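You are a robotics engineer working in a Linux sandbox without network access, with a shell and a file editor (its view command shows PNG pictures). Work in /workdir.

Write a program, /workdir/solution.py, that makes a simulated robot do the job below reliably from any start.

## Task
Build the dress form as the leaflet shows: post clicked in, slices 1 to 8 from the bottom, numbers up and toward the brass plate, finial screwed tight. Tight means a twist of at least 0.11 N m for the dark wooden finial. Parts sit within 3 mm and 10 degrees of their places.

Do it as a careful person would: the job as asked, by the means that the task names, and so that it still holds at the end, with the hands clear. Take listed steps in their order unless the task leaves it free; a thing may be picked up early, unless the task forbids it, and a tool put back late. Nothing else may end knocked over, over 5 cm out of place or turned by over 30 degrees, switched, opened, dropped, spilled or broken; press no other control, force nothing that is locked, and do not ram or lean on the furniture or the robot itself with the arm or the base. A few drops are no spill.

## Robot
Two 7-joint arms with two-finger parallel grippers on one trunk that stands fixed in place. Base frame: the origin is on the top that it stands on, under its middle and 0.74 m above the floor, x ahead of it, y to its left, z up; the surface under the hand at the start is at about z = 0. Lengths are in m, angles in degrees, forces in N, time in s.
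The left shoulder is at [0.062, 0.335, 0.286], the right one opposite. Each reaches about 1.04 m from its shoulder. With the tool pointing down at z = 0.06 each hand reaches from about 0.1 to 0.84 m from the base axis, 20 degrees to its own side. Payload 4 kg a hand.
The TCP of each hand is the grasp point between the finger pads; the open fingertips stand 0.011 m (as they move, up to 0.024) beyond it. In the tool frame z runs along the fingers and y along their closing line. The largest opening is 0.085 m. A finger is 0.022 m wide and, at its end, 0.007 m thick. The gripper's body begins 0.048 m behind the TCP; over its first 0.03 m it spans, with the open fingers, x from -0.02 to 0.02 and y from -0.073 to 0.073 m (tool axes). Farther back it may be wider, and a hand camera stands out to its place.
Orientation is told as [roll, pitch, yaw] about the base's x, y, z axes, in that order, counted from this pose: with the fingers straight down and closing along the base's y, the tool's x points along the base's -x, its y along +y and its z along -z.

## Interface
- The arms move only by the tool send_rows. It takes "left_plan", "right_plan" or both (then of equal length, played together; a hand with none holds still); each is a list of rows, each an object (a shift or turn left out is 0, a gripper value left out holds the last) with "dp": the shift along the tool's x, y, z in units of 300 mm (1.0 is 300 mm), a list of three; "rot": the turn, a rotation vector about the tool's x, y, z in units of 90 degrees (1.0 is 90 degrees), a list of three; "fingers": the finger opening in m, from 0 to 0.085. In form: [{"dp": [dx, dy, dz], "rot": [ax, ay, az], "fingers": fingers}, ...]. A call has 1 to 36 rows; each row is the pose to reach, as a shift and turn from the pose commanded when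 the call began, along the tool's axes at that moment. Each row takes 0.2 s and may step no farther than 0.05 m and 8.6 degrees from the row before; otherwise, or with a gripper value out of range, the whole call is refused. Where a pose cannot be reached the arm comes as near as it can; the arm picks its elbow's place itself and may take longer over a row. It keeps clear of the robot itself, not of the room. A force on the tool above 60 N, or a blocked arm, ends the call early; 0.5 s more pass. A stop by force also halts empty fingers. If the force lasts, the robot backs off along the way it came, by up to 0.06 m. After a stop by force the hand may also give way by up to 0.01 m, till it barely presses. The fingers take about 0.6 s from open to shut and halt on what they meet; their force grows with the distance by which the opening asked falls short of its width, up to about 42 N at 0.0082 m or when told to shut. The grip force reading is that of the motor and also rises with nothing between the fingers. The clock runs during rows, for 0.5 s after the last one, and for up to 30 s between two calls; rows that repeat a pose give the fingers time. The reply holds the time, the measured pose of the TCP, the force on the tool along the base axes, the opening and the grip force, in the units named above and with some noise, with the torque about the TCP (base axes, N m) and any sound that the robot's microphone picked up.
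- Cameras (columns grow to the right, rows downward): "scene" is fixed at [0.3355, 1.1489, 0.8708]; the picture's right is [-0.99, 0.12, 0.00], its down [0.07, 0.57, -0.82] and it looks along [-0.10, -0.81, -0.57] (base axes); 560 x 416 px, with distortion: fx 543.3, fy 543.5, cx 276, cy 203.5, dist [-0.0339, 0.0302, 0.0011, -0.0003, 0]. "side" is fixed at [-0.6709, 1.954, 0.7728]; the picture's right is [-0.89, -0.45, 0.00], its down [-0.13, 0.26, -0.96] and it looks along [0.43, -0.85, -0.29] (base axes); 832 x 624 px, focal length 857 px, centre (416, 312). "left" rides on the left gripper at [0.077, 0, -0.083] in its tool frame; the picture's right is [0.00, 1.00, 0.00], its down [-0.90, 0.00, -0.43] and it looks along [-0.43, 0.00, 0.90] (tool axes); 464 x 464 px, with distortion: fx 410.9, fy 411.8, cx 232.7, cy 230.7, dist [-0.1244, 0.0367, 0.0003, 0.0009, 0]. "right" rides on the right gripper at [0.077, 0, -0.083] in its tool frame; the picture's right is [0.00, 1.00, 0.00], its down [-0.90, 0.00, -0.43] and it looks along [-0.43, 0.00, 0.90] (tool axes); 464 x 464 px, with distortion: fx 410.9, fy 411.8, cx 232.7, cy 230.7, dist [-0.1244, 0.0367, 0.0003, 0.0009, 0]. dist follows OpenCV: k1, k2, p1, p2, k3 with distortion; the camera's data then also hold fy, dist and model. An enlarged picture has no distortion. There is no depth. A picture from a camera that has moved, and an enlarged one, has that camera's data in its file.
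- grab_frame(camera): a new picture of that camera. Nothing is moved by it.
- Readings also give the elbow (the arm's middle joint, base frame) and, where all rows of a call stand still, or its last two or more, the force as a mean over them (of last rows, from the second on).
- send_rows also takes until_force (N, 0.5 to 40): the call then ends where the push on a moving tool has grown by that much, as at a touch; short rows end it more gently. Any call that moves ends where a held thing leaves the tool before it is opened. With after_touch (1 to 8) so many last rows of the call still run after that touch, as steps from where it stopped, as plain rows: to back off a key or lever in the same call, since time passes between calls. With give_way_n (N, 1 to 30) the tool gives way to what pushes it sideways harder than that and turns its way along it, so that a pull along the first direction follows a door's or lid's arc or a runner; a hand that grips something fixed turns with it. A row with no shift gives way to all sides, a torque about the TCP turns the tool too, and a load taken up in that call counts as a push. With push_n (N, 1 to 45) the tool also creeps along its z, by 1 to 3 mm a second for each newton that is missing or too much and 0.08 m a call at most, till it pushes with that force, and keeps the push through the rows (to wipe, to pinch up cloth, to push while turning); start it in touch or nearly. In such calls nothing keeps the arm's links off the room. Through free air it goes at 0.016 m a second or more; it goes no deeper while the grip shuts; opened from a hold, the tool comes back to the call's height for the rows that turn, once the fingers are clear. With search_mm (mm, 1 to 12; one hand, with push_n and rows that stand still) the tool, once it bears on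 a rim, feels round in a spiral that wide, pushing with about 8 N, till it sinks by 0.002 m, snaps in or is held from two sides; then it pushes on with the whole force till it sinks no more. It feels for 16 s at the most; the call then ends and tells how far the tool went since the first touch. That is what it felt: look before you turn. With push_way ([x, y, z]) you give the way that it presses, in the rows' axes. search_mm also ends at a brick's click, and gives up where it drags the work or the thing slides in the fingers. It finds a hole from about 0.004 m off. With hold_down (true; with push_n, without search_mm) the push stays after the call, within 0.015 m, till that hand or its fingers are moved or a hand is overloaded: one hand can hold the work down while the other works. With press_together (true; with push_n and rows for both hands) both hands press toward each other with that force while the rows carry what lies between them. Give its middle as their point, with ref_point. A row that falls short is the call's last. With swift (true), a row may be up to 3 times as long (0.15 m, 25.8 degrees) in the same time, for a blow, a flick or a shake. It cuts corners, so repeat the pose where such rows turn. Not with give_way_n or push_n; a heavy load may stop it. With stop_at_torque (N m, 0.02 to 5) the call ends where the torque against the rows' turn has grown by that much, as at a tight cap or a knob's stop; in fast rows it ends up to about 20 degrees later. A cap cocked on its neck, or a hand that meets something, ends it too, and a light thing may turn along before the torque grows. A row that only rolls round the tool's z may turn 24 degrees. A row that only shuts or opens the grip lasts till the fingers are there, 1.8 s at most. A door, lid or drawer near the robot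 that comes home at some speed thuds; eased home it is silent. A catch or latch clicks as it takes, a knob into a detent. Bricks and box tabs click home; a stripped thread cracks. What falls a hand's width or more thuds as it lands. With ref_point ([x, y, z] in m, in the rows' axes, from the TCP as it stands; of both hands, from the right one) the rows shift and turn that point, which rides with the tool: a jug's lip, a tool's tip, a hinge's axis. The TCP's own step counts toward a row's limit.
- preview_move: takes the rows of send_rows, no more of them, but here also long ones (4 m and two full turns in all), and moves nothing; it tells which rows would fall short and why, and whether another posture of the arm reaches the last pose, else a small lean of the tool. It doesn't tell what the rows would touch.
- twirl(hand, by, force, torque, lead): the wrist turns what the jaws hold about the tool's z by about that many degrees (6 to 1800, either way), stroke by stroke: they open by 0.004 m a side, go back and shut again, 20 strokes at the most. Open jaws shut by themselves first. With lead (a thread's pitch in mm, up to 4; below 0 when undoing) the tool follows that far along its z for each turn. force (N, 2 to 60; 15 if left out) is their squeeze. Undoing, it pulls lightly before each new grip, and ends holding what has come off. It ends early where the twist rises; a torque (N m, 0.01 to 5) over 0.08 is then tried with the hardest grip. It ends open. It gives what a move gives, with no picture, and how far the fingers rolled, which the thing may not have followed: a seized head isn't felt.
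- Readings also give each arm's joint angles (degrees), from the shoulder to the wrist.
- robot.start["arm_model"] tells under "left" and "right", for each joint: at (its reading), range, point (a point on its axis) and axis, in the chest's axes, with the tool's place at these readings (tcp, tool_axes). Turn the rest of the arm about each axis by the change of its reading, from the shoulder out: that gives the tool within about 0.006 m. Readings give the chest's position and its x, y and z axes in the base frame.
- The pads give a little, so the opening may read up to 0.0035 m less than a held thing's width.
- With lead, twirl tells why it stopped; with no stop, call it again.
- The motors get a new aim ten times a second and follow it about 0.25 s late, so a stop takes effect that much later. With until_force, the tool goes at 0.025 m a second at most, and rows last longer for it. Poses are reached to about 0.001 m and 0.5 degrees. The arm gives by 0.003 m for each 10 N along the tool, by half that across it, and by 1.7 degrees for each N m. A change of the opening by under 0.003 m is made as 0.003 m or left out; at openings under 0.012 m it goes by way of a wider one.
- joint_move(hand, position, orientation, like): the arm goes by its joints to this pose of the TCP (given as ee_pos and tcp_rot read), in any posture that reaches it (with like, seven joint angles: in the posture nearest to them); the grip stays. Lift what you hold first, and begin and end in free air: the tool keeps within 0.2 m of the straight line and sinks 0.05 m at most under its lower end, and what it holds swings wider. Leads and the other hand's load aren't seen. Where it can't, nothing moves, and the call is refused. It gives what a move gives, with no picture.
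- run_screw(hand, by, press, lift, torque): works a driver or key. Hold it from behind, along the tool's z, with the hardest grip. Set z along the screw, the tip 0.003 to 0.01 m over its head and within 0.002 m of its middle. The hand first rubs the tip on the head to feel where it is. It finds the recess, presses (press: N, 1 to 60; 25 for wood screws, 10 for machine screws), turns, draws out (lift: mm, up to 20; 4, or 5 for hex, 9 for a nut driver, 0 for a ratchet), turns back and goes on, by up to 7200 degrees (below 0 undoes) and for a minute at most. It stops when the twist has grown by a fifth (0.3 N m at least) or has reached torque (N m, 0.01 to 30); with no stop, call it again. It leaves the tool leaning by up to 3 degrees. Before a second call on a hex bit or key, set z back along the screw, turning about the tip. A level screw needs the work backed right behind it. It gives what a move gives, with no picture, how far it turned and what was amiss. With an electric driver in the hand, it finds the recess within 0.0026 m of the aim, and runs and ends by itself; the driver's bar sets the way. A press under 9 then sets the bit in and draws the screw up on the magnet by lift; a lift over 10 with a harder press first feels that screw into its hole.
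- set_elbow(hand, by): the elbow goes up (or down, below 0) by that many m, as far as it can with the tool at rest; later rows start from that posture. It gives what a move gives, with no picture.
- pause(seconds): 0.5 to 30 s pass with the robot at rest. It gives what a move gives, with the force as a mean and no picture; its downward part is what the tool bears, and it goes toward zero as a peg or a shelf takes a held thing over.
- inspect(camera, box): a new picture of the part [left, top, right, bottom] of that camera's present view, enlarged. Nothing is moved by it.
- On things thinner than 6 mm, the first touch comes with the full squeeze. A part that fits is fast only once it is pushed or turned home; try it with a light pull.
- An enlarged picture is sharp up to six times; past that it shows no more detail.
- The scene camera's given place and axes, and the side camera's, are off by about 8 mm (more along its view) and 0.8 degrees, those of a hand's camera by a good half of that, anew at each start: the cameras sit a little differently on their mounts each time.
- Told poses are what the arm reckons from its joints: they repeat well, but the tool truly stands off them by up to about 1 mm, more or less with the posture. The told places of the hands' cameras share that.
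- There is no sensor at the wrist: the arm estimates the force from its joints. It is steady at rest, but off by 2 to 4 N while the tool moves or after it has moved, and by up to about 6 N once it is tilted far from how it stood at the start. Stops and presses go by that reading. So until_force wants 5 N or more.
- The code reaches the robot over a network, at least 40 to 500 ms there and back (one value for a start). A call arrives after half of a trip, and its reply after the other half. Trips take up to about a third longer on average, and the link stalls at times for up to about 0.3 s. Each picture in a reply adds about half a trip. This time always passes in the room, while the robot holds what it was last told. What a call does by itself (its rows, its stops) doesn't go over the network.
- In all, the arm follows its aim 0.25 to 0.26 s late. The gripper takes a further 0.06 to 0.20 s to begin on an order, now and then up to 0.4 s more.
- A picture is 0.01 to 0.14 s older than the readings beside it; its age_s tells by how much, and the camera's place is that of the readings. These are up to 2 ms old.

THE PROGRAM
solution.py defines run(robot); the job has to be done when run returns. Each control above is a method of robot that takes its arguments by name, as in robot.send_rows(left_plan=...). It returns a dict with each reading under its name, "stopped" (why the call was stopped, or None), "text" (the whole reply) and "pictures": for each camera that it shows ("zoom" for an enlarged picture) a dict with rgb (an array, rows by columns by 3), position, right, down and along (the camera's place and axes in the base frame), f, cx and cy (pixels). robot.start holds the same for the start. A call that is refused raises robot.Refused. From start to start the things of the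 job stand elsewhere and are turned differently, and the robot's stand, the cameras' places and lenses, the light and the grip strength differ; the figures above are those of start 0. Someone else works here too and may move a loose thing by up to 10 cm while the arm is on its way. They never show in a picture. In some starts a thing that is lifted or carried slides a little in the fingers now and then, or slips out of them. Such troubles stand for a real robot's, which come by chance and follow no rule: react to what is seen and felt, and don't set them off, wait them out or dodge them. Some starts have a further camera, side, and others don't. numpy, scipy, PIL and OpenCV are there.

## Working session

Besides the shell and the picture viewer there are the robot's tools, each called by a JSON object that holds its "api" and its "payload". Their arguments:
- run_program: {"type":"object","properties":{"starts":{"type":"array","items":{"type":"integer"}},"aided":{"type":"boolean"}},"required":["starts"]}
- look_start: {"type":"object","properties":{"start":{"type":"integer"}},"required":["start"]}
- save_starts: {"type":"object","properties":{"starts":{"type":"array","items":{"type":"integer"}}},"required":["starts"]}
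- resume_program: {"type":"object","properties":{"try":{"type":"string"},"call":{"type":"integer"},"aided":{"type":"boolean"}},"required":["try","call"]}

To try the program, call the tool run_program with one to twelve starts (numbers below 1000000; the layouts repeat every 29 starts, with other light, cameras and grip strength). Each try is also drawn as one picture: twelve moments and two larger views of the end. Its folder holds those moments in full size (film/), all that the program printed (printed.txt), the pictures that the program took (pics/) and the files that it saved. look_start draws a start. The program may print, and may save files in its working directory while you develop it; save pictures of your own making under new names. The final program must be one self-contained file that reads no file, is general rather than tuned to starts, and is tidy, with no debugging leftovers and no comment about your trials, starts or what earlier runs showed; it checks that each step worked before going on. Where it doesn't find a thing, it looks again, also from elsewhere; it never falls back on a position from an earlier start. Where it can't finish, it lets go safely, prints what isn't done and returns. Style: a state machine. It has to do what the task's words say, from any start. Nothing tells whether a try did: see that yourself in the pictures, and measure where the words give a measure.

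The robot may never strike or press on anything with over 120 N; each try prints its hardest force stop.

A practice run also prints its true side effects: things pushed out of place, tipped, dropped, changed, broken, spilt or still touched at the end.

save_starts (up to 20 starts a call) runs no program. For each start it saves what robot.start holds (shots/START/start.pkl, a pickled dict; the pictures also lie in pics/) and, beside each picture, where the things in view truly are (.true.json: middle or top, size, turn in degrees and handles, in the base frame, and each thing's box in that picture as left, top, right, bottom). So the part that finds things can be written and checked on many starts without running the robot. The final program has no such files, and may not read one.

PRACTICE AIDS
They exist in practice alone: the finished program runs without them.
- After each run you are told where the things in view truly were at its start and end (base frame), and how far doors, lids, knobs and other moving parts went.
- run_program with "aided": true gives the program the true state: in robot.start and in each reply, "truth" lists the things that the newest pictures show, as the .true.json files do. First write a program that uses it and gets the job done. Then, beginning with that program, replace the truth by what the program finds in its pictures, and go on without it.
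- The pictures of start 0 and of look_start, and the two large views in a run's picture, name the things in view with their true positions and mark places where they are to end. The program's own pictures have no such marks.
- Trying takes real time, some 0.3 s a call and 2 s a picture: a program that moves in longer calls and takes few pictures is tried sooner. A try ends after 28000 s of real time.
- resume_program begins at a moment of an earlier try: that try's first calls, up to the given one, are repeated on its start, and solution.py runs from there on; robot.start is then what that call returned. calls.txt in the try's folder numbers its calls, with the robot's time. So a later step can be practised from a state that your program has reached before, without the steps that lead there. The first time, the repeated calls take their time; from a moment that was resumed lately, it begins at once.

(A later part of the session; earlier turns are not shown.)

```bash
cd /workdir && cat src/f_fitting.py src/g_finding.py
```

```text
# --------------------------------------------------------------------------------------------------------------
# Fitting shapes to the edges in pictures
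# --------------------------------------------------------------------------------------------------------------

EDGE_NOISE = 0.35 * MM
NARROWING = (4, 3, 2, 1.4, 1, 0.7, 0.5, 0.4)

# How far a fit may shift a thing along the three axes, and turn it about them.
FREE = (0.03, 0.03, 0.03, 30, 30, 30)
LEVEL = (0.03, 0.03, 1e-5, 0.01, 0.01, 30)
FIXED = (1e-6,) * 6
JITTER = (0.0005, 0.0005, 0.001, 0.04, 0.04, 0.04)
MOUNT = (0.006, 0.006, 0.008, 0.6, 0.6, 0.6)


@dataclass(eq=False)
class Body:
    """A shape at a pose, with the share of its edges that the last fit found in the pictures."""
    shape: Shape
    pose: np.ndarray
    match: float = 0.0

    @property
    def middle(self):
        return apply(self.pose, self.shape.middle)

    @property
    def tilt(self):
        return angle_between(self.pose[:3, 2], Z)

    @property
    def solids(self):
        return [Solid(self.pose @ block.frame, block.half, block.rounding) for block in self.shape.blocks]


def visible_edges(picture, body, covers=()):
    """The indices of the body's edge points that the picture should show, and how much each counts."""
    eye, shape = picture.frame[:3, 3], body.shape
    index, outline = shape.edges(apply(inverse(body.pose), eye))
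    points = apply(body.pose, shape.points[index])
    seen = picture.shows(points)
    for cover in (body, *covers):
        back = inverse(cover.pose)
        seen[seen] = ~cover.shape.hides(apply(back, eye), apply(back, points[seen]))
    index, outline = index[seen], outline[seen]
    across = np.linalg.norm(np.cross(unit(points[seen] - eye), shape.tangents[index] @ body.pose[:3, :3].T), axis=1)
    return index, across * shape.spans[index] / MM * np.where(outline, 1, 0.6)


def find_edges(picture, body, index, reach):
    """For each edge point: its normal in the picture, the offset (pixels) of the likeliest edge, and its clarity."""
    points = body.shape.points[index]
    pixels, depths = picture.project(apply(body.pose, points))
    run = unit(picture.project(apply(body.pose, points + MM * body.shape.tangents[index]))[0] - pixels)
    normals = run[:, ::-1] * (1, -1)
    width = max(reach * picture.focal / depths.mean(), 1.5)
    stride = max(width / 10, 1)
    offsets = stride * np.arange(-int(2 * width / stride) - 3, int(2 * width / stride) + 4)
    lines = pixels[:, None] + offsets[:, None] * normals[:, None]
    profile = sum(sample(picture.rgb, lines + side * run[:, None]) for side in (-2, 0, 2)) / 3
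    step, mean = profile[:, 2:] - profile[:, :-2], (profile[:, 2:] + profile[:, :-2]) / 2 + 12
    shade = (step * unit(mean)).sum(axis=2, keepdims=True)
    slope = np.hypot(shade[..., 0], 3 * np.linalg.norm(step - shade * unit(mean), axis=2))
    contrast = (slope / np.linalg.norm(mean, axis=2))[:, 1:-1]
    before, here, after = slope[:, :-2], slope[:, 1:-1], slope[:, 2:]
    peak = (here >= before) & (here > after) & (sample(picture.open_view, lines[:, 2:-2]) > 0)
    spots = offsets[2:-2] + stride * peak * (after - before) / np.maximum(4 * here - 2 * before - 2 * after, 1e-6)
    merit = peak * contrast ** 2 / (contrast ** 2 + 0.06 ** 2) * np.exp(-0.5 * (spots / width) ** 2)
    rows, best = np.arange(len(pixels)), merit.argmax(axis=1)
    return normals, spots[rows, best], merit[rows, best]


def nudged(frame, change):
    return frame @ pose(from_rotation_vector(change[3:]), change[:3])


def levers(points, pulls):
    """How edge points move along their pulls, per metre of shift and per degree of turn about the origin."""
    return np.hstack([pulls, np.radians(np.cross(points, pulls))])


def fit(body, pictures, play=FREE, reaches=NARROWING, covers=(), calibrate=None, about=None):
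    """Move the body till its edges lie on those in the pictures; the reaches (mm) narrow the search step by step.
    The play counts about the given pose, or else about the body's middle and along the base's axes.
    Each of several pictures may sit a little off its told place; a camera to calibrate may move on its mount."""
    jitter = JITTER if len(pictures) > 1 else FIXED
    stiffness = 1 / np.concatenate([play, MOUNT if calibrate else FIXED, *[jitter] * len(pictures)]) ** 2
    frames = [np.eye(4), calibrate.correction if calibrate else np.eye(4), *(p.jitter for p in pictures)]
    total = np.array([np.append(frame[:3, 3], rotation_vector(frame[:3, :3])) for frame in frames])
    anchor = inverse(body.pose) @ (pose(place=body.middle) if about is None else about)
    for reach in np.array(reaches) * MM:
        pivot = body.pose @ anchor
        rows, misses, merits, found, expected = [], [], [], 0.0, 8.0
        for number, picture in enumerate(pictures, 2):
            index, weights = visible_edges(picture, body, covers)
            if len(index) < 4:
                continue
            normals, offsets, merit = find_edges(picture, body, index, reach)
            points = apply(body.pose, body.shape.points[index])
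            local = apply(inverse(picture.frame), points)
            pulls = np.column_stack([normals, -(normals * local[:, :2]).sum(axis=1) / local[:, 2]])
            row = np.zeros((len(index), *total.shape))
            row[:, 0] = levers(apply(inverse(pivot), points), pulls @ picture.frame[:3, :3].T @ pivot[:3, :3])
            row[:, number] = -levers(local, pulls)
            row[:, 1] = row[:, number] * (picture.camera is calibrate)
            rows.append(row.reshape(len(index), -1))
            misses.append(offsets * local[:, 2] / picture.focal)
            merits.append(merit * weights * min(1, 120 / weights.sum()))
            found, expected = found + merit @ weights, expected + weights.sum()
        body.match = found / expected
        if not rows:
            break
        rows, misses, merits = np.vstack(rows), np.concatenate(misses), np.concatenate(merits)
        change = np.zeros(total.size)
        for _ in range(4):
            trust = merits / (1 + ((misses - rows @ change) / (0.5 * reach)) ** 2) / max(EDGE_NOISE, reach) ** 2
            change = np.linalg.solve((rows.T * trust) @ rows + np.diag(stiffness),
                                     rows.T @ (trust * misses) - stiffness * total.ravel())
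        change = change.reshape(total.shape)
        total += change
        body.pose = nudged(pivot, change[0]) @ inverse(anchor)
        if calibrate:
            calibrate.correction = nudged(calibrate.correction, change[1])
        for picture, step in zip(pictures, change[2:]):
            picture.jitter = nudged(picture.jitter, step)
    for picture in pictures:
        picture.jitter = np.eye(4)
    return body


# --------------------------------------------------------------------------------------------------------------
# Recognising the parts
# --------------------------------------------------------------------------------------------------------------

LEAFLET_WIDTH = 0.42
BOARD_SIDE, BOARD_HEIGHT, PEG_HEIGHT = 0.26, 0.008, 0.017


def silhouette(picture, body, scale=1.0, size=None, offset=(0, 0)):
    """The body's filled outline in the picture, or in a scaled and shifted copy of that size."""
    rings = np.int32(16 * (picture.project(apply(body.pose, body.shape.rings))[0] * scale + offset).clip(-999, 999))
    mask = np.zeros(size or picture.open_view.shape, np.uint8)
    for pair in zip(rings, rings[1:]):
        cv2.fillConvexPoly(mask, cv2.convexHull(np.vstack(pair)), 1, shift=4)
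    return mask


def covered(picture, bodies, margin):
    mask = np.zeros_like(picture.open_view)
    for body in bodies:
        mask |= silhouette(picture, body)
    return cv2.dilate(mask, np.ones((2 * margin + 1,) * 2)) > 0


def sphere_axes(count):
    heights = np.linspace(1, -1, count)
    ways = np.sqrt(1 - heights ** 2)[:, None] * direction(137.5 * np.arange(count)) + heights[:, None] * Z
    return np.array([axes_along(way) for way in ways])


def filled(mask):
    return ndimage.binary_fill_holes(mask).astype(np.float32)


class Sighting:
    """A coarse copy of a picture's coloured patches about a spot, to try outlines against."""

    def __init__(self, picture, spot, colour):
        self.picture = picture
        pixel, depth = picture.project(spot)
        self.scale = depth / picture.focal / (1.2 * MM)
        patches = cv2.GaussianBlur(filled(picture.colours[colour]), (0, 0), 0.4 / self.scale)
        self.offset = 64 - pixel * self.scale
        warp = np.column_stack([self.scale * np.eye(2), self.offset])
        self.patches = cv2.warpAffine(patches, warp, (129, 129))

    def best_place(self, body):
        """How well the body's outline can cover a patch, and the ray to its middle when it does."""
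        pixel = self.picture.project(body.middle)[0]
        half = min(int(np.linalg.norm(body.shape.half[[0, 2]]) / (1.2 * MM)) + 5, 52)
        inside = silhouette(self.picture, body, self.scale, (2 * half + 1,) * 2, half - pixel * self.scale)
        kernel = 1.8 * inside - 0.8 * cv2.dilate(inside, np.ones((7, 7)))
        window = self.patches[52 - half:77 + half, 52 - half:77 + half]
        scores = cv2.matchTemplate(window, kernel.astype(np.float32), cv2.TM_CCORR) / max(inside.sum(), 1)
        _, score, _, corner = cv2.minMaxLoc(scores)
        return score, self.picture.rays((np.array(corner) + 52 - self.offset) / self.scale)


def resting(shape, axes, spot, floor):
    """A body with these axes whose middle is over the spot and whose lowest point is at the floor's height."""
    lowest = ((shape.rings - shape.middle) @ axes[2]).min()
    return Body(shape, pose(axes, np.append(spot[:2], floor - lowest) - axes @ shape.middle))


def guesses(shape, attitudes, spot, sightings):
    """The shape in each attitude, placed where it covers the patches best, with that score; the best first."""
    rated = []
    for axes in attitudes:
        body = resting(shape, axes, spot, 0.004)
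        scores, rays = zip(*(sighting.best_place(body) for sighting in sightings))
        middle = meeting_point([sighting.picture.frame[:3, 3] for sighting in sightings], rays, body.middle)
        body.pose = shifted(body.pose, middle - body.middle)
        rated.append((np.mean(scores), body))
    return sorted(rated, key=lambda entry: -entry[0])


def number_shown(name, body, pictures):
    """How well the slice's own number is seen where it belongs: a correlation."""
    number = int(name[-1])
    size = 0.68 if number == 8 else 1.0
    across, down = np.meshgrid(np.arange(8) - 3.5, np.arange(13) + 0.5)
    cells = apply(body.pose, np.stack([size * across, -6.1 - size * down, np.full_like(down, 18)], axis=2) * MM)
    wanted, best = DIGITS[number - 1] - DIGITS[number - 1].mean(), 0.0
    for picture in pictures:
        ink = -np.log(sample(picture.rgb, picture.project(cells)[0])[..., 0] + 10)
        if picture.shows(cells).all():
            best = max(best, (wanted * ink).mean() / (wanted.std() * np.hypot(ink.std(), 0.08)))
    return best


def likeness(name, body, pictures):
    """How sure it is that the fitted body is this part, by its edges, its colour and its number."""
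    masks = [(silhouette(picture, body) & picture.open_view > 0, picture.colours) for picture in pictures]
    own = sum((inside & colours[COLOURS[name]]).sum() for inside, colours in masks)
    share = own / (sum(inside.sum() for inside, _ in masks) + 1)
    marked = 1.0
    if name.startswith('slice'):
        marked = 0.6 if body.tilt > 90 else min(1.0, 0.2 + number_shown(name, body, pictures))
    return body.match * min(1.0, 0.5 + share) * marked


def attitudes_of(name):
    if name in ROUND:
        return sphere_axes(120)[:60 if name in REVERSIBLE else None]
    upright = turn(Z, np.arange(0, 360, 15))
    return upright[:12] if name == 'holder' else np.concatenate([upright, upright @ turn(Y, 180)])


def recognise(spot, pictures, names):
    """Which of the named parts the pictures show at the spot: (likeness, name, body)."""
    sightings = [Sighting(picture, spot, 'warm') for picture in pictures]
    tries = [(cover, name, body) for name in names
             for cover, body in guesses(SHAPES[name], attitudes_of(name), spot, sightings)[:8]]
    least = max(cover for cover, _, _ in tries) - 0.25
    rated = [(likeness(name, fit(body, pictures), pictures), name, body)
             for cover, name, body in tries if cover > least]
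    return max(rated, key=lambda entry: entry[0])


def patch_middles(picture, mask, least_radius):
    """The middles of a mask's patches on the table, with their radii; patches that touch are told apart."""
    depth = cv2.distanceTransform(mask.astype(np.uint8), cv2.DIST_L2, 5)
    middles = []
    while depth.max() > 1.2:
        _, radius, _, pixel = cv2.minMaxLoc(depth)
        crest = ndimage.label(depth > 0.8 * radius)[0]
        crest = crest == crest[pixel[::-1]]
        inner = np.array(ndimage.center_of_mass(crest)[::-1])
        spot = picture.on_level(inner if mask[int(inner[1]), int(inner[0])] else pixel, 0.02)
        size = radius * picture.project(spot)[1] / picture.focal
        if size < least_radius:
            break
        middles.append((spot, size))
        depth[cv2.distanceTransform(np.uint8(~crest), cv2.DIST_L2, 5) < 1.3 * radius + 2] = 0
    return middles


def stacked(foot, names):
    """The named parts on their seats over a foot at that pose."""
    return [Body(SHAPES[name], foot @ pose(place=(0, 0, SEATS[name]))) for name in names]


def find_foot(picture, built):
    """The foot under the parts built, where the picture shows a black disc of its size with a brass plate; or None."""
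    cell, rim = 2 * MM, SHAPES['foot'].half[0]
    grid = np.stack(np.meshgrid(np.arange(0.05, 0.56, cell), np.arange(-0.6, 0.6, cell), [0.006]), axis=3)[:, :, 0]
    black = sample(np.float32(picture.colours['black']), picture.project(grid)[0])
    out = cell * np.hypot(*np.mgrid[-35:36, -35:36]) - rim
    inner, outer = np.abs(out + 5 * MM) < 3 * MM, np.abs(out - 6 * MM) < 3 * MM
    scores = cv2.filter2D(black, -1, inner / inner.sum() - outer / outer.sum(), borderType=cv2.BORDER_CONSTANT)
    spot = grid.reshape(-1, 3)[scores.argmax()] * (1, 1, 0)
    covers = [part for yaw in (0, 60, 120) for part in stacked(pose(turn(Z, yaw), spot), built)]
    table = picture.level(PLATE[2])
    away = np.linalg.norm(table[..., :2] - spot[:2], axis=2)
    plate = picture.colours['warm'] & (away > 0.03) & (away < 0.05) & ~covered(picture, covers, 2)
    if scores.max() < 0.35 or plate.sum() < 20:
        return None
    foot = Body(SHAPES['foot'], pose(turn(Z, heading(np.median(table[plate], axis=0) - spot) - heading(PLATE)), spot))
    fit(foot, [picture], (0.03, 0.03, 0.01, 1, 1, 30), covers=stacked(foot.pose, built))
    return resting(foot.shape, turn(Z, heading(foot.pose[:3, 0])), foot.middle, 0) if foot.match > 0.5 else None


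def find_post_top(picture, foot, built, held):
    """The standing post, fitted from many places about where a foot at that pose has it; its tip counts the most."""
    fits = []
    for shift in [0 * X, *2.5 * MM * direction(np.arange(0, 360, 60)), *5 * MM * direction(np.arange(0, 360, 30))]:
        post, *covers = *stacked(shifted(foot, shift), built), held
        fit(post, [picture], (0.005, 0.005, 1e-5, 0.05, 0.05, 3), NARROWING[2:], covers)
        post.match = np.sqrt(post.match * fit(Body(POST_TIP, post.pose), [picture], FIXED, (0.4,), covers).match)
        fits.append(post)
    return max(fits, key=lambda post: post.match)


def calibrate(foot, pictures):
    """Fit the foot and the camera's place on its mount together. Tells whether all the pictures then agree."""
    for picture in pictures:
        alone = guesses(foot.shape, [foot.pose[:3, :3]], foot.middle, [Sighting(picture, foot.middle, 'black')])[0][1]
        fit(alone, [picture], (0.03, 0.03, 0.03, 1, 1, 30))
        picture.jitter = inverse(picture.frame) @ foot.pose @ inverse(alone.pose) @ picture.frame
    fit(foot, pictures, LEVEL, (2, 2, 1.4, 1, 0.7, 0.5, 0.4, 0.4), calibrate=pictures[0].camera)
    apart = [fit(Body(foot.shape, foot.pose), [picture]) for picture in pictures]
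    return all(body.match > 0.5 and np.linalg.norm(body.middle - foot.middle) < 3 * MM for body in apart)


def post_lines(picture, searched):
    """Likely places and directions of a lying post in the searched part of a picture: two long edges close together,
    colourless between them, and a collar near one end."""
    cell, size = 1.25 * MM, 600
    light = np.log(picture.rgb.mean(axis=2) + 12)
    plain = np.float32(searched & ~picture.colours['warm'] & ~picture.colours['green'])
    middle = picture.on_level(picture.centre, 0.014)
    corners = size * np.array([(0, 0), (1, 0), (1, 1), (0, 1)], np.float32)
    found = []
    for angle in np.arange(0, 180, 1.5):
        frame = pose(turn(Z, angle), middle)
        spots = apply(frame, cell * np.pad(corners - size / 2, ((0, 0), (0, 1))))
        warp = cv2.getPerspectiveTransform(np.float32(picture.project(spots)[0]), corners)
        level, free = (cv2.warpPerspective(image, warp, (size, size)) for image in (light, plain))
        along = np.abs(cv2.blur(cv2.Sobel(level, -1, 0, 1), (9, 1)))
        across = np.abs(cv2.blur(cv2.Sobel(level, -1, 1, 0), (1, 3)))
        lines, flanks = cv2.blur(along / (along + 0.2), (150, 1)), cv2.blur(across / (across + 0.2), (5, 3))
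        bar = np.max([np.minimum(np.roll(lines, half, 0), np.roll(lines, -half, 0)) for half in (3, 4, 5, 6)], axis=0)
        bar *= cv2.blur(free, (170, 3)) ** 2
        collar = np.minimum(np.roll(flanks, 9, 0), np.roll(flanks, -9, 0))
        for way in (1, -1):
            _, score, _, pixel = cv2.minMaxLoc(bar * (0.05 + np.roll(collar, 78 * way, 1)))
            found.append((score, apply(frame, np.append(cell * (np.array(pixel) - size / 2), 0)), way * frame[:3, 0]))
    best = []
    for score, spot, way in sorted(found, key=lambda entry: -entry[0]):
        if len(best) < 4 and score > 0.03 and all(np.linalg.norm(spot - s) > 0.008 or way @ w < 0.99 for s, w in best):
            best.append((spot, way))
    return best


def ends_match(frame, pictures, covers, reach):
    """How well the post's collar and tip show where a post at this pose has them; its bar matches any two lines."""
    covers = [Body(SHAPES['post'], frame), *covers]
    return float(np.prod([fit(Body(end, frame), pictures, FIXED, (reach,), covers).match + 0.05
                          for end in (COLLAR, POST_TIP)]) ** 0.5)


def fit_lying_post(spot, way, pictures, covers):
    """The post along that line, slid, swapped end for end and rolled till it matches best: (likeness, body)."""
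    shape, play = SHAPES['post'], (0.03, 0.03, 0.002, 30, 30, 30)

    def laid(middle, axis, roll=0):
        axes = axes_along(axis * (1, 1, 0) - 0.05 * Z, Z) @ turn(Z, roll)
        return Body(shape, pose(axes, middle - axes @ shape.middle))

    bar = fit(laid(spot, way), pictures, play, covers=covers)
    way = bar.pose[:3, 2]
    slid = [laid(bar.middle + shift * way, end * way) for shift in np.arange(-0.06, 0.06, 0.003) for end in (1, -1)]
    best = max(slid, key=lambda body: ends_match(body.pose, pictures, [], 1.5))
    rolled = [fit(laid(best.middle, best.pose[:3, 2], roll), pictures, play, covers=covers)
              for roll in (0, 45, 90, 135)]
    return max(((body.match * ends_match(body.pose, pictures, covers, 0.6), body) for body in rolled),
               key=lambda entry: entry[0])


def find_leaflet(pictures):
    """The leaflet as a solid, from the print that two pictures of its face have in common."""
    detector = cv2.SIFT_create(contrastThreshold=0.02)
    (keys_a, marks_a), (keys_b, marks_b) = (
        detector.detectAndCompute(np.uint8(p.rgb.mean(axis=2)), p.open_view) for p in pictures)
    if min(len(keys_a), len(keys_b)) < 30:
        return None
    eyes, points = [picture.frame[:3, 3] for picture in pictures], []
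    for pair in cv2.BFMatcher(crossCheck=True).match(marks_a, marks_b):
        a, b = pictures[0].rays(keys_a[pair.queryIdx].pt), pictures[1].rays(keys_b[pair.trainIdx].pt)
        (far, _, gap), *_ = np.linalg.lstsq(np.column_stack([a, -b, unit(np.cross(a, b))]), eyes[1] - eyes[0])
        if abs(gap) < 2.5 * MM and far > 0.2:
            points.append(eyes[0] + far * a)
    points = np.array([point for point in points if point[2] > 0.015]).reshape(-1, 3)
    if len(points) < 30:
        return None
    planes = points[np.random.default_rng(0).integers(len(points), size=(300, 3))]
    normals = unit(np.cross(planes[:, 1] - planes[:, 0], planes[:, 2] - planes[:, 0]))
    near = np.abs(points @ normals.T - (planes[:, 0] * normals).sum(axis=1)) < 3 * MM
    face = points[near[:, (near.sum(axis=0) * normals.any(axis=1)).argmax()]]
    if len(face) < 25:
        return None
    middle = face.mean(axis=0)
    normal = np.linalg.svd(face - middle, full_matrices=False)[2][2]
    axes = axes_along(normal * np.sign(normal[2]), Z)
    sideways = (face - middle) @ axes[:, 1]
    foot_line = middle - axes[:, 0] * middle[2] / axes[2, 0] + axes[:, 1] * (sideways.min() + sideways.max()) / 2
    width = LEAFLET_WIDTH / 2 + max(0.004, (LEAFLET_WIDTH - np.ptp(sideways)) / 2 - 0.01)
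    return Solid(pose(axes, foot_line + axes @ (0.16, 0, -0.1)), (0.17, width, 0.1))


def find_boards(picture):
    """The green boards that the picture shows whole."""
    green = cv2.morphologyEx(np.uint8(picture.colours['green']), cv2.MORPH_CLOSE, np.ones((13, 13)))
    labels, boards = ndimage.label(green)[0], []
    for label in np.flatnonzero(np.bincount(labels.ravel())[1:] > 3000) + 1:
        points = picture.on_level(np.argwhere(labels == label)[:, ::-1], BOARD_HEIGHT)
        middle, sides, angle = cv2.minAreaRect(np.float32(points[:, :2]))
        if np.abs(np.array(sides) - BOARD_SIDE).max() < 0.015:
            boards.append(Solid(pose(turn(Z, angle), (*middle, 0)), (*np.array(sides) / 2, BOARD_HEIGHT)))
    return boards
```

```bash
cd /workdir && cat src/d_camera.py src/e_shapes.py; cat replay.py
```

```text
# --------------------------------------------------------------------------------------------------------------
# Cameras and pictures
# --------------------------------------------------------------------------------------------------------------

def told_frame(data):
    axes = np.column_stack([data['right'], data['down'], data['along']])
    return pose(Rotation.from_matrix(axes).as_matrix(), data['position'])


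class Camera:
    """A hand's camera. Its correction is the calibrated pose on the mount, in the frame that the robot tells."""

    def __init__(self, arm):
        self.arm, self.lens = arm, arm.link.readings['pictures'][arm.name]
        self.told_mount = inverse(arm.tool) @ told_frame(self.lens)
        self.correction = np.eye(4)
        self.white = np.ones(3)

    @property
    def mount(self):
        return self.told_mount @ self.correction

    def viewpoint(self, point, distance, axes):
        """The tool pose with these axes from which the camera has the point in the middle of its picture."""
        return pose(axes, point - axes @ apply(self.mount, (0, 0, distance)))

    def shoot(self, point=None, radius=None):
        """A picture without distortion: of the whole view, or enlarged about a point."""
        size = self.lens['rgb'].shape[0]
        box = np.array([0, 0, size, size])
        if point is not None:
            local = apply(inverse(self.arm.tool @ self.mount), point)
            slope = local[:2] / max(local[2], 0.01)
            middle = self.lens['f'] * slope * (1 + self.lens['dist'][0] * min(slope @ slope, 0.6))
            half = np.clip(self.lens['f'] * radius / max(local[2], 0.01), 36, size / 2)
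            middle = np.clip(middle + (self.lens['cx'], self.lens['cy']), half, size - half)
            box = np.concatenate([middle - half, middle + half])
        reply = self.arm.link.call('inspect', camera=self.arm.name, box=[int(round(edge)) for edge in box])
        return Picture(reply['pictures']['zoom'], self, self.arm.opening)

    def balance(self, picture):
        """Take the colour of the table, which fills most of a picture from high up, for white."""
        levels = np.log(picture.rgb[picture.open_view > 0] + 2)
        self.white = np.exp(np.median(levels - levels[:, 1:2], axis=0) + np.median(levels[:, 1]))


class Picture:
    def __init__(self, data, camera, opening):
        self.camera, self.told = camera, told_frame(data)
        self.tool = self.told @ inverse(camera.told_mount)
        self.focal, self.centre = data['f'], np.array([data['cx'], data['cy']])
        self.rgb = cv2.GaussianBlur(np.asarray(data['rgb'], np.float32), (0, 0), 0.9)
        self.jitter = np.eye(4)
        self.open_view = np.zeros(self.rgb.shape[:2], np.uint8)
        self.open_view[3:-3, 3:-3] = 1
        balls = hand_balls(opening)
        centres, depths = self.project(apply(self.tool, balls[:, :3]))
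        for centre, depth, radius in zip(centres, depths, balls[:, 3]):
            if depth > 2 * radius:
                cv2.circle(self.open_view, np.int32(centre), int(self.focal * (radius + 2 * MM) / depth), 0, -1)

    @property
    def frame(self):
        return self.told @ self.camera.correction @ self.jitter

    def project(self, points):
        """Pixels and depths of points."""
        local = apply(inverse(self.frame), points)
        return self.centre + self.focal * local[..., :2] / np.maximum(local[..., 2:], 0.005), local[..., 2]

    def rays(self, pixels):
        slope = (np.asarray(pixels, float) - self.centre) / self.focal
        return unit(np.concatenate([slope, np.ones_like(slope[..., :1])], axis=-1) @ self.frame[:3, :3].T)

    def on_level(self, pixels, height):
        """Where the rays through the pixels come down to that height."""
        rays, eye = self.rays(pixels), self.frame[:3, 3]
        return eye + rays * ((eye[2] - height) / np.maximum(-rays[..., 2], 0.05))[..., None]

    def level(self, height):
        """For each pixel, the point that it shows at that height."""
        return self.on_level(np.stack(np.meshgrid(*map(np.arange, self.open_view.shape[::-1])), axis=2), height)

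    def shows(self, points):
        return sample(self.open_view, self.project(points)[0]) > 0

    @cached_property
    def colours(self):
        """Masks by colour: wood or brass, each of these alone, the boards' green and the foot's black."""
        red, green, blue = np.moveaxis(np.log((self.rgb + 2) / self.camera.white), 2, 0)
        rosy, yellow = red - green, green - blue
        warm = (rosy > 0.085) | ((yellow > 0.18) & (rosy > -0.06))
        brass, dark = warm & (yellow > 0.25 + 1.5 * np.maximum(rosy, 0.1)), warm & (yellow < rosy - 0.04)
        masks = {'warm': warm, 'brass': brass, 'dark': dark, 'pale': warm & ~brass & ~dark, 'green': rosy < -0.13,
                 'black': (green < -0.6) & ~warm & (rosy > -0.13)}
        return {name: mask & (self.open_view > 0) for name, mask in masks.items()}


def sample(image, pixels):
    """An image's values at pixels given in an array of any shape."""
    flat = np.clip(pixels, -9999, 9999).astype(np.float32).reshape(-1, 2)
    rows = np.resize(flat, (len(flat) // 512 + 1, 512, 2))
    values = cv2.remap(image, rows, None, cv2.INTER_LINEAR)
    return values.reshape(-1, *image.shape[2:])[:len(flat)].reshape(pixels.shape[:-1] + image.shape[2:])


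# --------------------------------------------------------------------------------------------------------------
# The shapes of the parts. A part's frame has its origin in the middle of its underside, z up along the post and
# x along the slot; the brass plate and the numbers lie toward -y. The rings of a shape are given in millimetres.
# --------------------------------------------------------------------------------------------------------------

AROUND = np.radians(np.arange(0, 360, 9))
CIRCLE = np.column_stack([np.cos(AROUND), np.sin(AROUND)])
SQUARE = CIRCLE / np.abs(CIRCLE).max(axis=1, keepdims=True)


def oval(z, length, width=None, forward=0.0, outline=CIRCLE):
    points = outline * (length / 2, (length if width is None else width) / 2) - (0, forward)
    return np.column_stack([points, np.full(len(points), z)]) * MM


def oblong(z, length, width, forward=0.0):
    return oval(z, length, width, forward, SQUARE)


def block_about(rings):
    points = np.vstack(rings)
    low, high = points.min(axis=0), points.max(axis=0)
    middle, half = (low + high) / 2, (high - low) / 2
    cornered = (np.abs(points - middle) > 0.95 * half).all(axis=1).any()
    return Solid(pose(place=middle), half, 0.0 if cornered else half[:2].min())


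class Shape:
    """Surfaces, each drawn through a list of rings that runs up its outside, and the edges that they may show."""

    def __init__(self, *surfaces):
        self.rings = np.array(surfaces[0])
        quads, edges = [], []
        for rings in map(np.array, surfaces):
            rings = np.concatenate([rings, rings[:1]])
            ahead = np.roll(rings, -1, axis=1)
            corners = np.stack([rings[:-1], ahead[:-1], ahead[1:], rings[1:]], axis=2)
            normals = unit(np.cross(corners[:, :, 2] - corners[:, :, 0], corners[:, :, 3] - corners[:, :, 1]))
            quads.append(np.concatenate([corners, normals[:, :, None]], axis=2).reshape(-1, 5, 3))
            edges += [np.stack([rings[:-1], ahead[:-1], normals, np.roll(normals, 1, axis=0)], axis=2),
                      np.stack([rings[:-1], rings[1:], normals, np.roll(normals, 1, axis=1)], axis=2)]
        quads = np.concatenate(quads)
        self.quads, self.normals = quads[:, :4], quads[:, 4]
        start, end, left, right = np.concatenate([e.reshape(-1, 4, 3) for e in edges]).transpose(1, 0, 2)
        length, bend = np.linalg.norm(end - start, axis=1), (left * right).sum(axis=1)
        real = (bend < 0.9999) & (length > 0) & left.any(axis=1) & right.any(axis=1)
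        counts = np.ceil(length / (4 * MM)).astype(int) * real
        index = np.repeat(np.arange(len(counts)), counts)
        share = np.concatenate([(np.arange(count) + 0.5) / count for count in counts])[:, None]
        self.points, self.tangents = start[index] + share * (end - start)[index], unit(end - start)[index]
        self.sides, self.sharp = np.stack([left[index], right[index]]), bend[index] < 0.8
        self.spans = length[index] / counts[index]
        low, high = self.rings.min(axis=(0, 1)), self.rings.max(axis=(0, 1))
        self.middle, self.half, self.height = (low + high) / 2, (high - low) / 2, high[2]
        self.taper = max(np.ptp(self.rings[1, :, 1]) - np.ptp(self.rings[2, :, 1]), 0.0)
        self.blocks = [block_about(pair) for pair in zip(self.rings, self.rings[1:]) if pair[1][0, 2] > pair[0][0, 2]]

    def edges(self, eye):
        """The indices of the edge points that face an eye given in the part's frame, and which are on an outline."""
        facing = (self.sides * (eye - self.points)).sum(axis=2) > 0
        outline = facing[0] != facing[1]
        index = np.flatnonzero(outline | (facing[0] & self.sharp))
        return index, outline[index]

    def hides(self, eye, points):
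        """Which of the points the shape hides from the eye, all in the part's frame."""
        front = ((eye - self.quads[:, 0]) * self.normals).sum(axis=1) > 1e-6
        corners, normals, sights = self.quads[front] - eye, self.normals[front], points - eye
        walls = np.cross(corners, np.roll(corners, -1, axis=1))
        within = (sights @ walls.reshape(-1, 3).T).reshape(len(points), len(corners), 4).max(axis=2) <= 0
        behind = sights @ normals.T < (corners[:, 0] * normals).sum(axis=1) - 0.15 * MM
        return (within & behind).any(axis=1)


def tube(height, outer, bore):
    return Shape([oval(0, bore), oval(0, outer), oval(height, outer), oval(height, bore)])


SLOT, BAR = (15.0, 9.2), (13.7, 7.9)
TENON = [oval(0, 0), oblong(0, *BAR), oblong(20, *BAR), oval(20, 29.8), oval(23.8, 29.8), oblong(23.8, *BAR)]
STUD = [oblong(214.4, *BAR), oblong(220.5, 6.1, 6.1), oval(220.5, 5.9), oval(237.2, 5.9), oval(238.2, 4),
        oval(238.2, 0)]
BRASS_PLATE = [oblong(13, 0, 0, 37.2), oblong(13.1, 34, 13.8, 37.2), oblong(13.1, 0, 0, 37.2)]
BODY_CUTS = [(86, 54, 0), (90, 58, -1), (80, 52, -1), (62, 43, 0), (66, 46, 1.5), (78, 56, 4), (82, 54, 3), (92, 44, 0),
             (44, 34, 0)]
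SHAPES = {
    'foot': Shape([oval(0, 0), oval(0, 116), oval(7.3, 116), oval(7.3, 104.6), oval(12, 99.5), oval(12, 50.8),
                   oval(28, 38.5), oblong(28, 14.8, 8.8), oblong(8, 14.8, 8.8), oval(8, 0)], BRASS_PLATE),
    'post': Shape(TENON + STUD),
    'sleeve': tube(36, 30, 17.4),
    **{f'slice {number}': Shape([oblong(0, *SLOT), oval(0, *below), oval(18, *above), oblong(18, *SLOT)])
       for number, (below, above) in enumerate(zip(BODY_CUTS, BODY_CUTS[1:]), 1)},
    'neck': tube(18, 28, 17.4),
    'disc': tube(8, 32, 7.2),
    'finial': Shape([oval(0, 6.6), oval(0, 18), oval(12, 18), oval(16.4, 28), oval(28.4, 27.4), oval(34.2, 8),
                     oval(34.2, 0), oval(14, 0), oval(14, 6.6)]),
    'holder': Shape([oval(0, 0), oblong(0, 50, 45), oblong(23, 50, 45), oblong(23, 15.5, 9.5), oblong(3, 15.5, 9.5),
                     oval(3, 0)]),
}
COLLAR = Shape([oval(20, 20), oval(20, 29.8), oval(23.8, 29.8), oval(23.8, 20)])
POST_END, POST_TIP, PLATE_ALONE = Shape(TENON), Shape(STUD), Shape(BRASS_PLATE)
COLOURS = {name: {'sleeve': 'dark', 'finial': 'dark', 'disc': 'brass'}.get(name, 'pale')
           for name in SHAPES if name not in ('foot', 'post')}
ROUND = ('sleeve', 'neck', 'disc', 'finial')
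REVERSIBLE = ('sleeve', 'neck', 'disc')
PLATE = np.array([0, -37.2, 13.1]) * MM
TENON_IN_HOLDER = 4 * MM

# The leaflet's order, with the height of each part's underside over that of the foot. The finial's seat is the start
# of the thread, from which it is screwed down on the disc.
SEATS = {'post': 8 * MM, 'sleeve': 32 * MM, **{f'slice {n + 1}': (68 + 17.9 * n) * MM for n in range(8)},
         'neck': 211 * MM, 'disc': 229 * MM, 'finial': 243 * MM}
THREAD_LENGTH, THREAD_PITCH = 6 * MM, 1 * MM
POST_TOP = SEATS['post'] + SHAPES['post'].height

DIGITS = np.array([[[cell == '#' for cell in digit] for digit in line.split()] for line in """
    ....##..  ..####..  ..####..  ...####.  .######.  ..####..  .######.  ..####..
    ..####..  .######.  .######.  ..#####.  .######.  .######.  .######.  .######.
    ..####..  .######.  .######.  ..#####.  .###....  .###.##.  ....###.  .##..##.
    ...###..  .##..##.  .##..##.  ..#####.  .##.....  .##..##.  ....###.  .##..##.
    ...###..  .##..##.  ....###.  ..#####.  .######.  .##.....  ....##..  .######.
    ...###..  ....###.  ...####.  .##.###.  .######.  .#####..  ...###..  ..####..
    ...###..  ....##..  ...####.  .##.###.  .##..##.  .######.  ...###..  .######.
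    ...###..  ...###..  ....###.  .##.###.  .....##.  .##..##.  ...##...  .##..##.
    ...###..  ..###...  .##..##.  .##.###.  .##..##.  .##..##.  ..###...  .##..##.
    ...###..  ..##....  .##..##.  #######.  .##..##.  .##..##.  ..###...  .##..##.
    ...###..  .####...  .######.  .######.  .######.  .######.  ..##....  .######.
    ...###..  .######.  .######.  ....###.  .######.  .######.  ..##....  .######.
    ...###..  .######.  ..####..  ....###.  ..####..  ..####..  ..##....  ..####..
""".strip().splitlines()], float).transpose(1, 0, 2)
"""Replay a run's logged replies through a solution file."""
import mock, runpy, sys, os, numpy as np, cv2, types
class End(BaseException): pass
class Replay:
    class Refused(Exception): pass
        s.L=[e for e in mock.load(path+'/log.pkl') if e[0]!='note']; s.start=s.L[0][2]; s.i=0
    def __getattr__(s,name):
        def call(**k):
            s.i+=1
            if s.i>=len(s.L): raise End('log ended')
            n,kk,r=s.L[s.i]
            if n=='refused': raise s.Refused(r['text'])
            if n!=name: raise End(f'call {s.i}: {name} but log has {n}')
            if n=='inspect' and np.ndim(r['pictures']['zoom']['rgb'])<3: r['pictures']['zoom']['rgb']=cv2.imdecode(r['pictures']['zoom']['rgb'],1)
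            return r
        return call
def replay(path,hook=None,file='/workdir/solution.py'):
    G=runpy.run_path(file); g=G['run'].__globals__; R=Replay(os.path.abspath(path)); os.chdir('/tmp'); keep={'pics':[]}
    init=g['Crew'].__init__
    def ci(s,*a): init(s,*a); keep['crew']=s
    g['Crew'].__init__=ci
    pi=g['Picture'].__init__
    def pin(s,data,*a): pi(s,data,*a); s.raw=np.asarray(data['rgb']); s.n=len(keep['pics']); keep['pics'].append(s)
    g['Picture'].__init__=pin
    if hook: hook(g)
    try: G['run'](R)
    except End as e: print(e)
    os.chdir('/workdir'); return g,keep['crew'],keep['pics']
```

```bash
cd /workdir && cat > sh2.py <<'E'
import sys,glob
from PIL import Image, ImageDraw
def sheet(run,lo,hi,out,W=300,cols=5):
    ps=[p for p in sorted(glob.glob(f'/workdir/runs/{run}/pics/*.png'),key=lambda p:int(p.split('/')[-1].split('_')[0])) if lo<=int(p.split('/')[-1].split('_')[0])<=hi and 'zoom' in p]
    rows=(len(ps)+cols-1)//cols
    S=Image.new('RGB',(W*cols,W*rows),'black'); d=ImageDraw.Draw(S)
    for i,p in enumerate(ps):
        im=Image.open(p).convert('RGB'); im.thumbnail((W,W)); x=(i%cols)*W; y=(i//cols)*W
        S.paste(im,(x,y)); d.text((x+4,y+4),p.split('/')[-1],fill='yellow')
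    S.save(out); print(len(ps))
if __name__=='__main__': sheet(sys.argv[1],int(sys.argv[2]),int(sys.argv[3]),sys.argv[4])
E
ls runs/035_start188/pics | grep zoom.png | sort -n | tr '\n' ' ' | sed 's/_zoom.png//g'; echo; ls runs/035_start188/pics | head; echo; awk '{printf "%s:%s:%s ", $1,$2,substr($4,1,4)}' runs/035_start188/calls.txt | cut -c3800-7000
```

```text
004 005 008 010 013 018 027 029 032 033 034 035 036 037 038 039 042 043 044 045 046 047 048 049 050 052 053 054 060 061 063 066 069 073 077 078 079 080 081 082 083 085 086 087 088 090 091 092 093 095 096 097 099 102 103 105 109 119 124 126 129 130 132 138 144 148 149 152 160 166 171 177 178 180 188 193 199 202 203 205 212 217 222 228 229 231 237 240 246 250 251 253 257 264 269 274 278 279 281 287 295 300 303 304 306 313 321 326 329 330 332 339 342 347 350 351 353 360 367 372 375 376 379 385 397 401 402 404 405 408 411 414 417 420 424 427 428 429 430 432 433 434 437 438 440 443 444 446 450 451 453 456 459 462 465 468 469 470 471 473 474 475 479 480 482 485 486 488 491 492 494 497 500 503 507 510 511 512 513 515 516 517 520 521 523 526 527 529 532 533 535 539 542 545 548 551 552 553 554 556 557 558 561 562 564 567 568 571 574 575 577 580 583 586 589 592 593 594 595 597 598 599 602 603 606 609 610 612 615 616 618 621 624 627 630 633 634 635 636 638 639 640 644 645 647 650 651 652 654 657 658 660 663 666 667 669 670 673 676 
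000_left.json
000_left.png
000_right.json
000_right.png
000_scene.json
000_scene.png
000_side.json
000_side.png
004_zoom.json
004_zoom.png

.7:join 265:606.1:join 266:606.3:insp 267:606.7:insp 268:609.0:send 269:609.1:insp 270:610.6:send 271:615.7:send 272:619.5:send 273:621.0:send 274:622.7:send 275:622.9:insp 276:625.0:send 277:626.3:join 278:628.3:join 279:631.1:join 280:633.4:join 281:635.8:join 282:638.3:join 283:638.5:insp 284:639.8:send 285:642.1:send 286:643.4:send 287:645.4:send 288:645.6:insp 289:648.7:join 290:651.7:join 291:651.9:insp 292:652.3:insp 293:654.8:send 294:654.9:insp 295:656.4:send 296:661.5:send 297:665.0:send 298:666.1:send 299:667.8:send 300:667.9:insp 301:670.1:send 302:672.5:join 303:672.7:insp 304:673.9:send 305:676.2:send 306:677.5:send 307:679.3:send 308:679.5:insp 309:682.3:join 310:684.2:join 311:684.4:insp 312:684.7:insp 313:687.5:send 314:687.6:insp 315:689.1:send 316:694.2:send 317:696.7:send 318:698.2:send 319:699.8:send 320:700.0:insp 321:701.7:send 322:704.4:join 323:707.4:join 324:709.4:join 325:712.5:join 326:715.5:join 327:715.7:insp 328:717.1:send 329:719.4:send 330:720.6:send 331:722.5:send 332:722.7:insp 333:725.5:join 334:728.1:join 335:728.3:insp 336:728.7:insp 337:732.2:send 338:732.4:insp 339:733.9:send 340:739.0:send 341:740.9:send 342:742.0:send 343:743.7:send 344:743.8:insp 345:747.4:join 346:750.3:join 347:752.1:join 348:753.5:join 349:754.5:send 350:761.0:join 351:764.1:join 352:766.3:join 353:766.5:insp 354:770.8:join 355:773.6:join 356:773.7:insp 357:774.4:insp 358:777.2:join 359:777.4:insp 360:777.6:insp 361:781.0:join 362:784.4:join 363:784.6:insp 364:788.7:join 365:791.2:join 366:791.4:insp 367:795.4:join 368:798.5:join 369:798.7:insp 370:802.4:join 371:805.1:join 372:805.3:insp 373:808.8:join 374:811.2:join 375:811.4:insp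 376:814.3:join 377:816.4:join 378:816.6:insp 379:820.2:join 380:823.6:join 381:823.8:insp 382:824.3:insp 383:824.6:insp 384:824.9:insp 385:827.7:join 386:827.9:insp 387:828.1:insp 388:828.4:insp 389:835.0:join 390:838.4:join 391:838.6:insp 392:839.2:insp 393:842.0:join 394:842.2:insp 395:845.4:join 396:848.8:join 397:848.9:insp 398:849.5:insp 399:852.5:join 400:852.6:insp 401:856.3:join 402:858.9:join 403:859.0:insp 404:859.6:insp 405:862.6:join 406:862.8:insp 407:866.6:join 408:869.7:join 409:869.8:insp 410:873.8:join 411:875.8:join 412:876.0:insp 413:879.4:join 414:881.6:join 415:881.8:insp 416:884.7:join 417:887.1:join 418:887.3:insp 419:890.0:join 420:893.5:join 421:893.6:insp 422:894.2:insp 423:894.4:insp 424:894.7:insp 425:897.5:join 426:897.7:insp 427:898.0:insp 428:898.2:insp 429:904.7:join 430:908.1:join 431:908.3:insp 432:908.9:insp 433:911.1:join 434:911.3:insp 435:915.1:join 436:918.6:join 437:918.8:insp 438:919.3:insp 439:921.5:join 440:921.7:insp 441:925.2:join 442:927.6:join 443:927.8:insp 444:928.4:insp 445:931.3:join 446:931.5:insp 447:935.1:join 448:938.2:join 449:938.4:insp 450:942.2:join 451:944.2:join 452:944.4:insp 453:947.0:join 454:949.2:join 455:949.4:insp 456:952.4:join 457:954.7:join 458:954.9:insp 459:958.5:join 460:961.9:join 461:962.0:insp 462:962.5:insp 463:962.8:insp 464:963.1:insp 465:965.9:join 466:966.1:insp 467:966.3:insp 468:966.6:insp 469:973.2:join 470:976.6:join 471:976.8:insp 472:977.4:insp 473:980.2:join 474:980.4:insp 475:984.2:join 476:987.7:join 477:987.8:ins
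```

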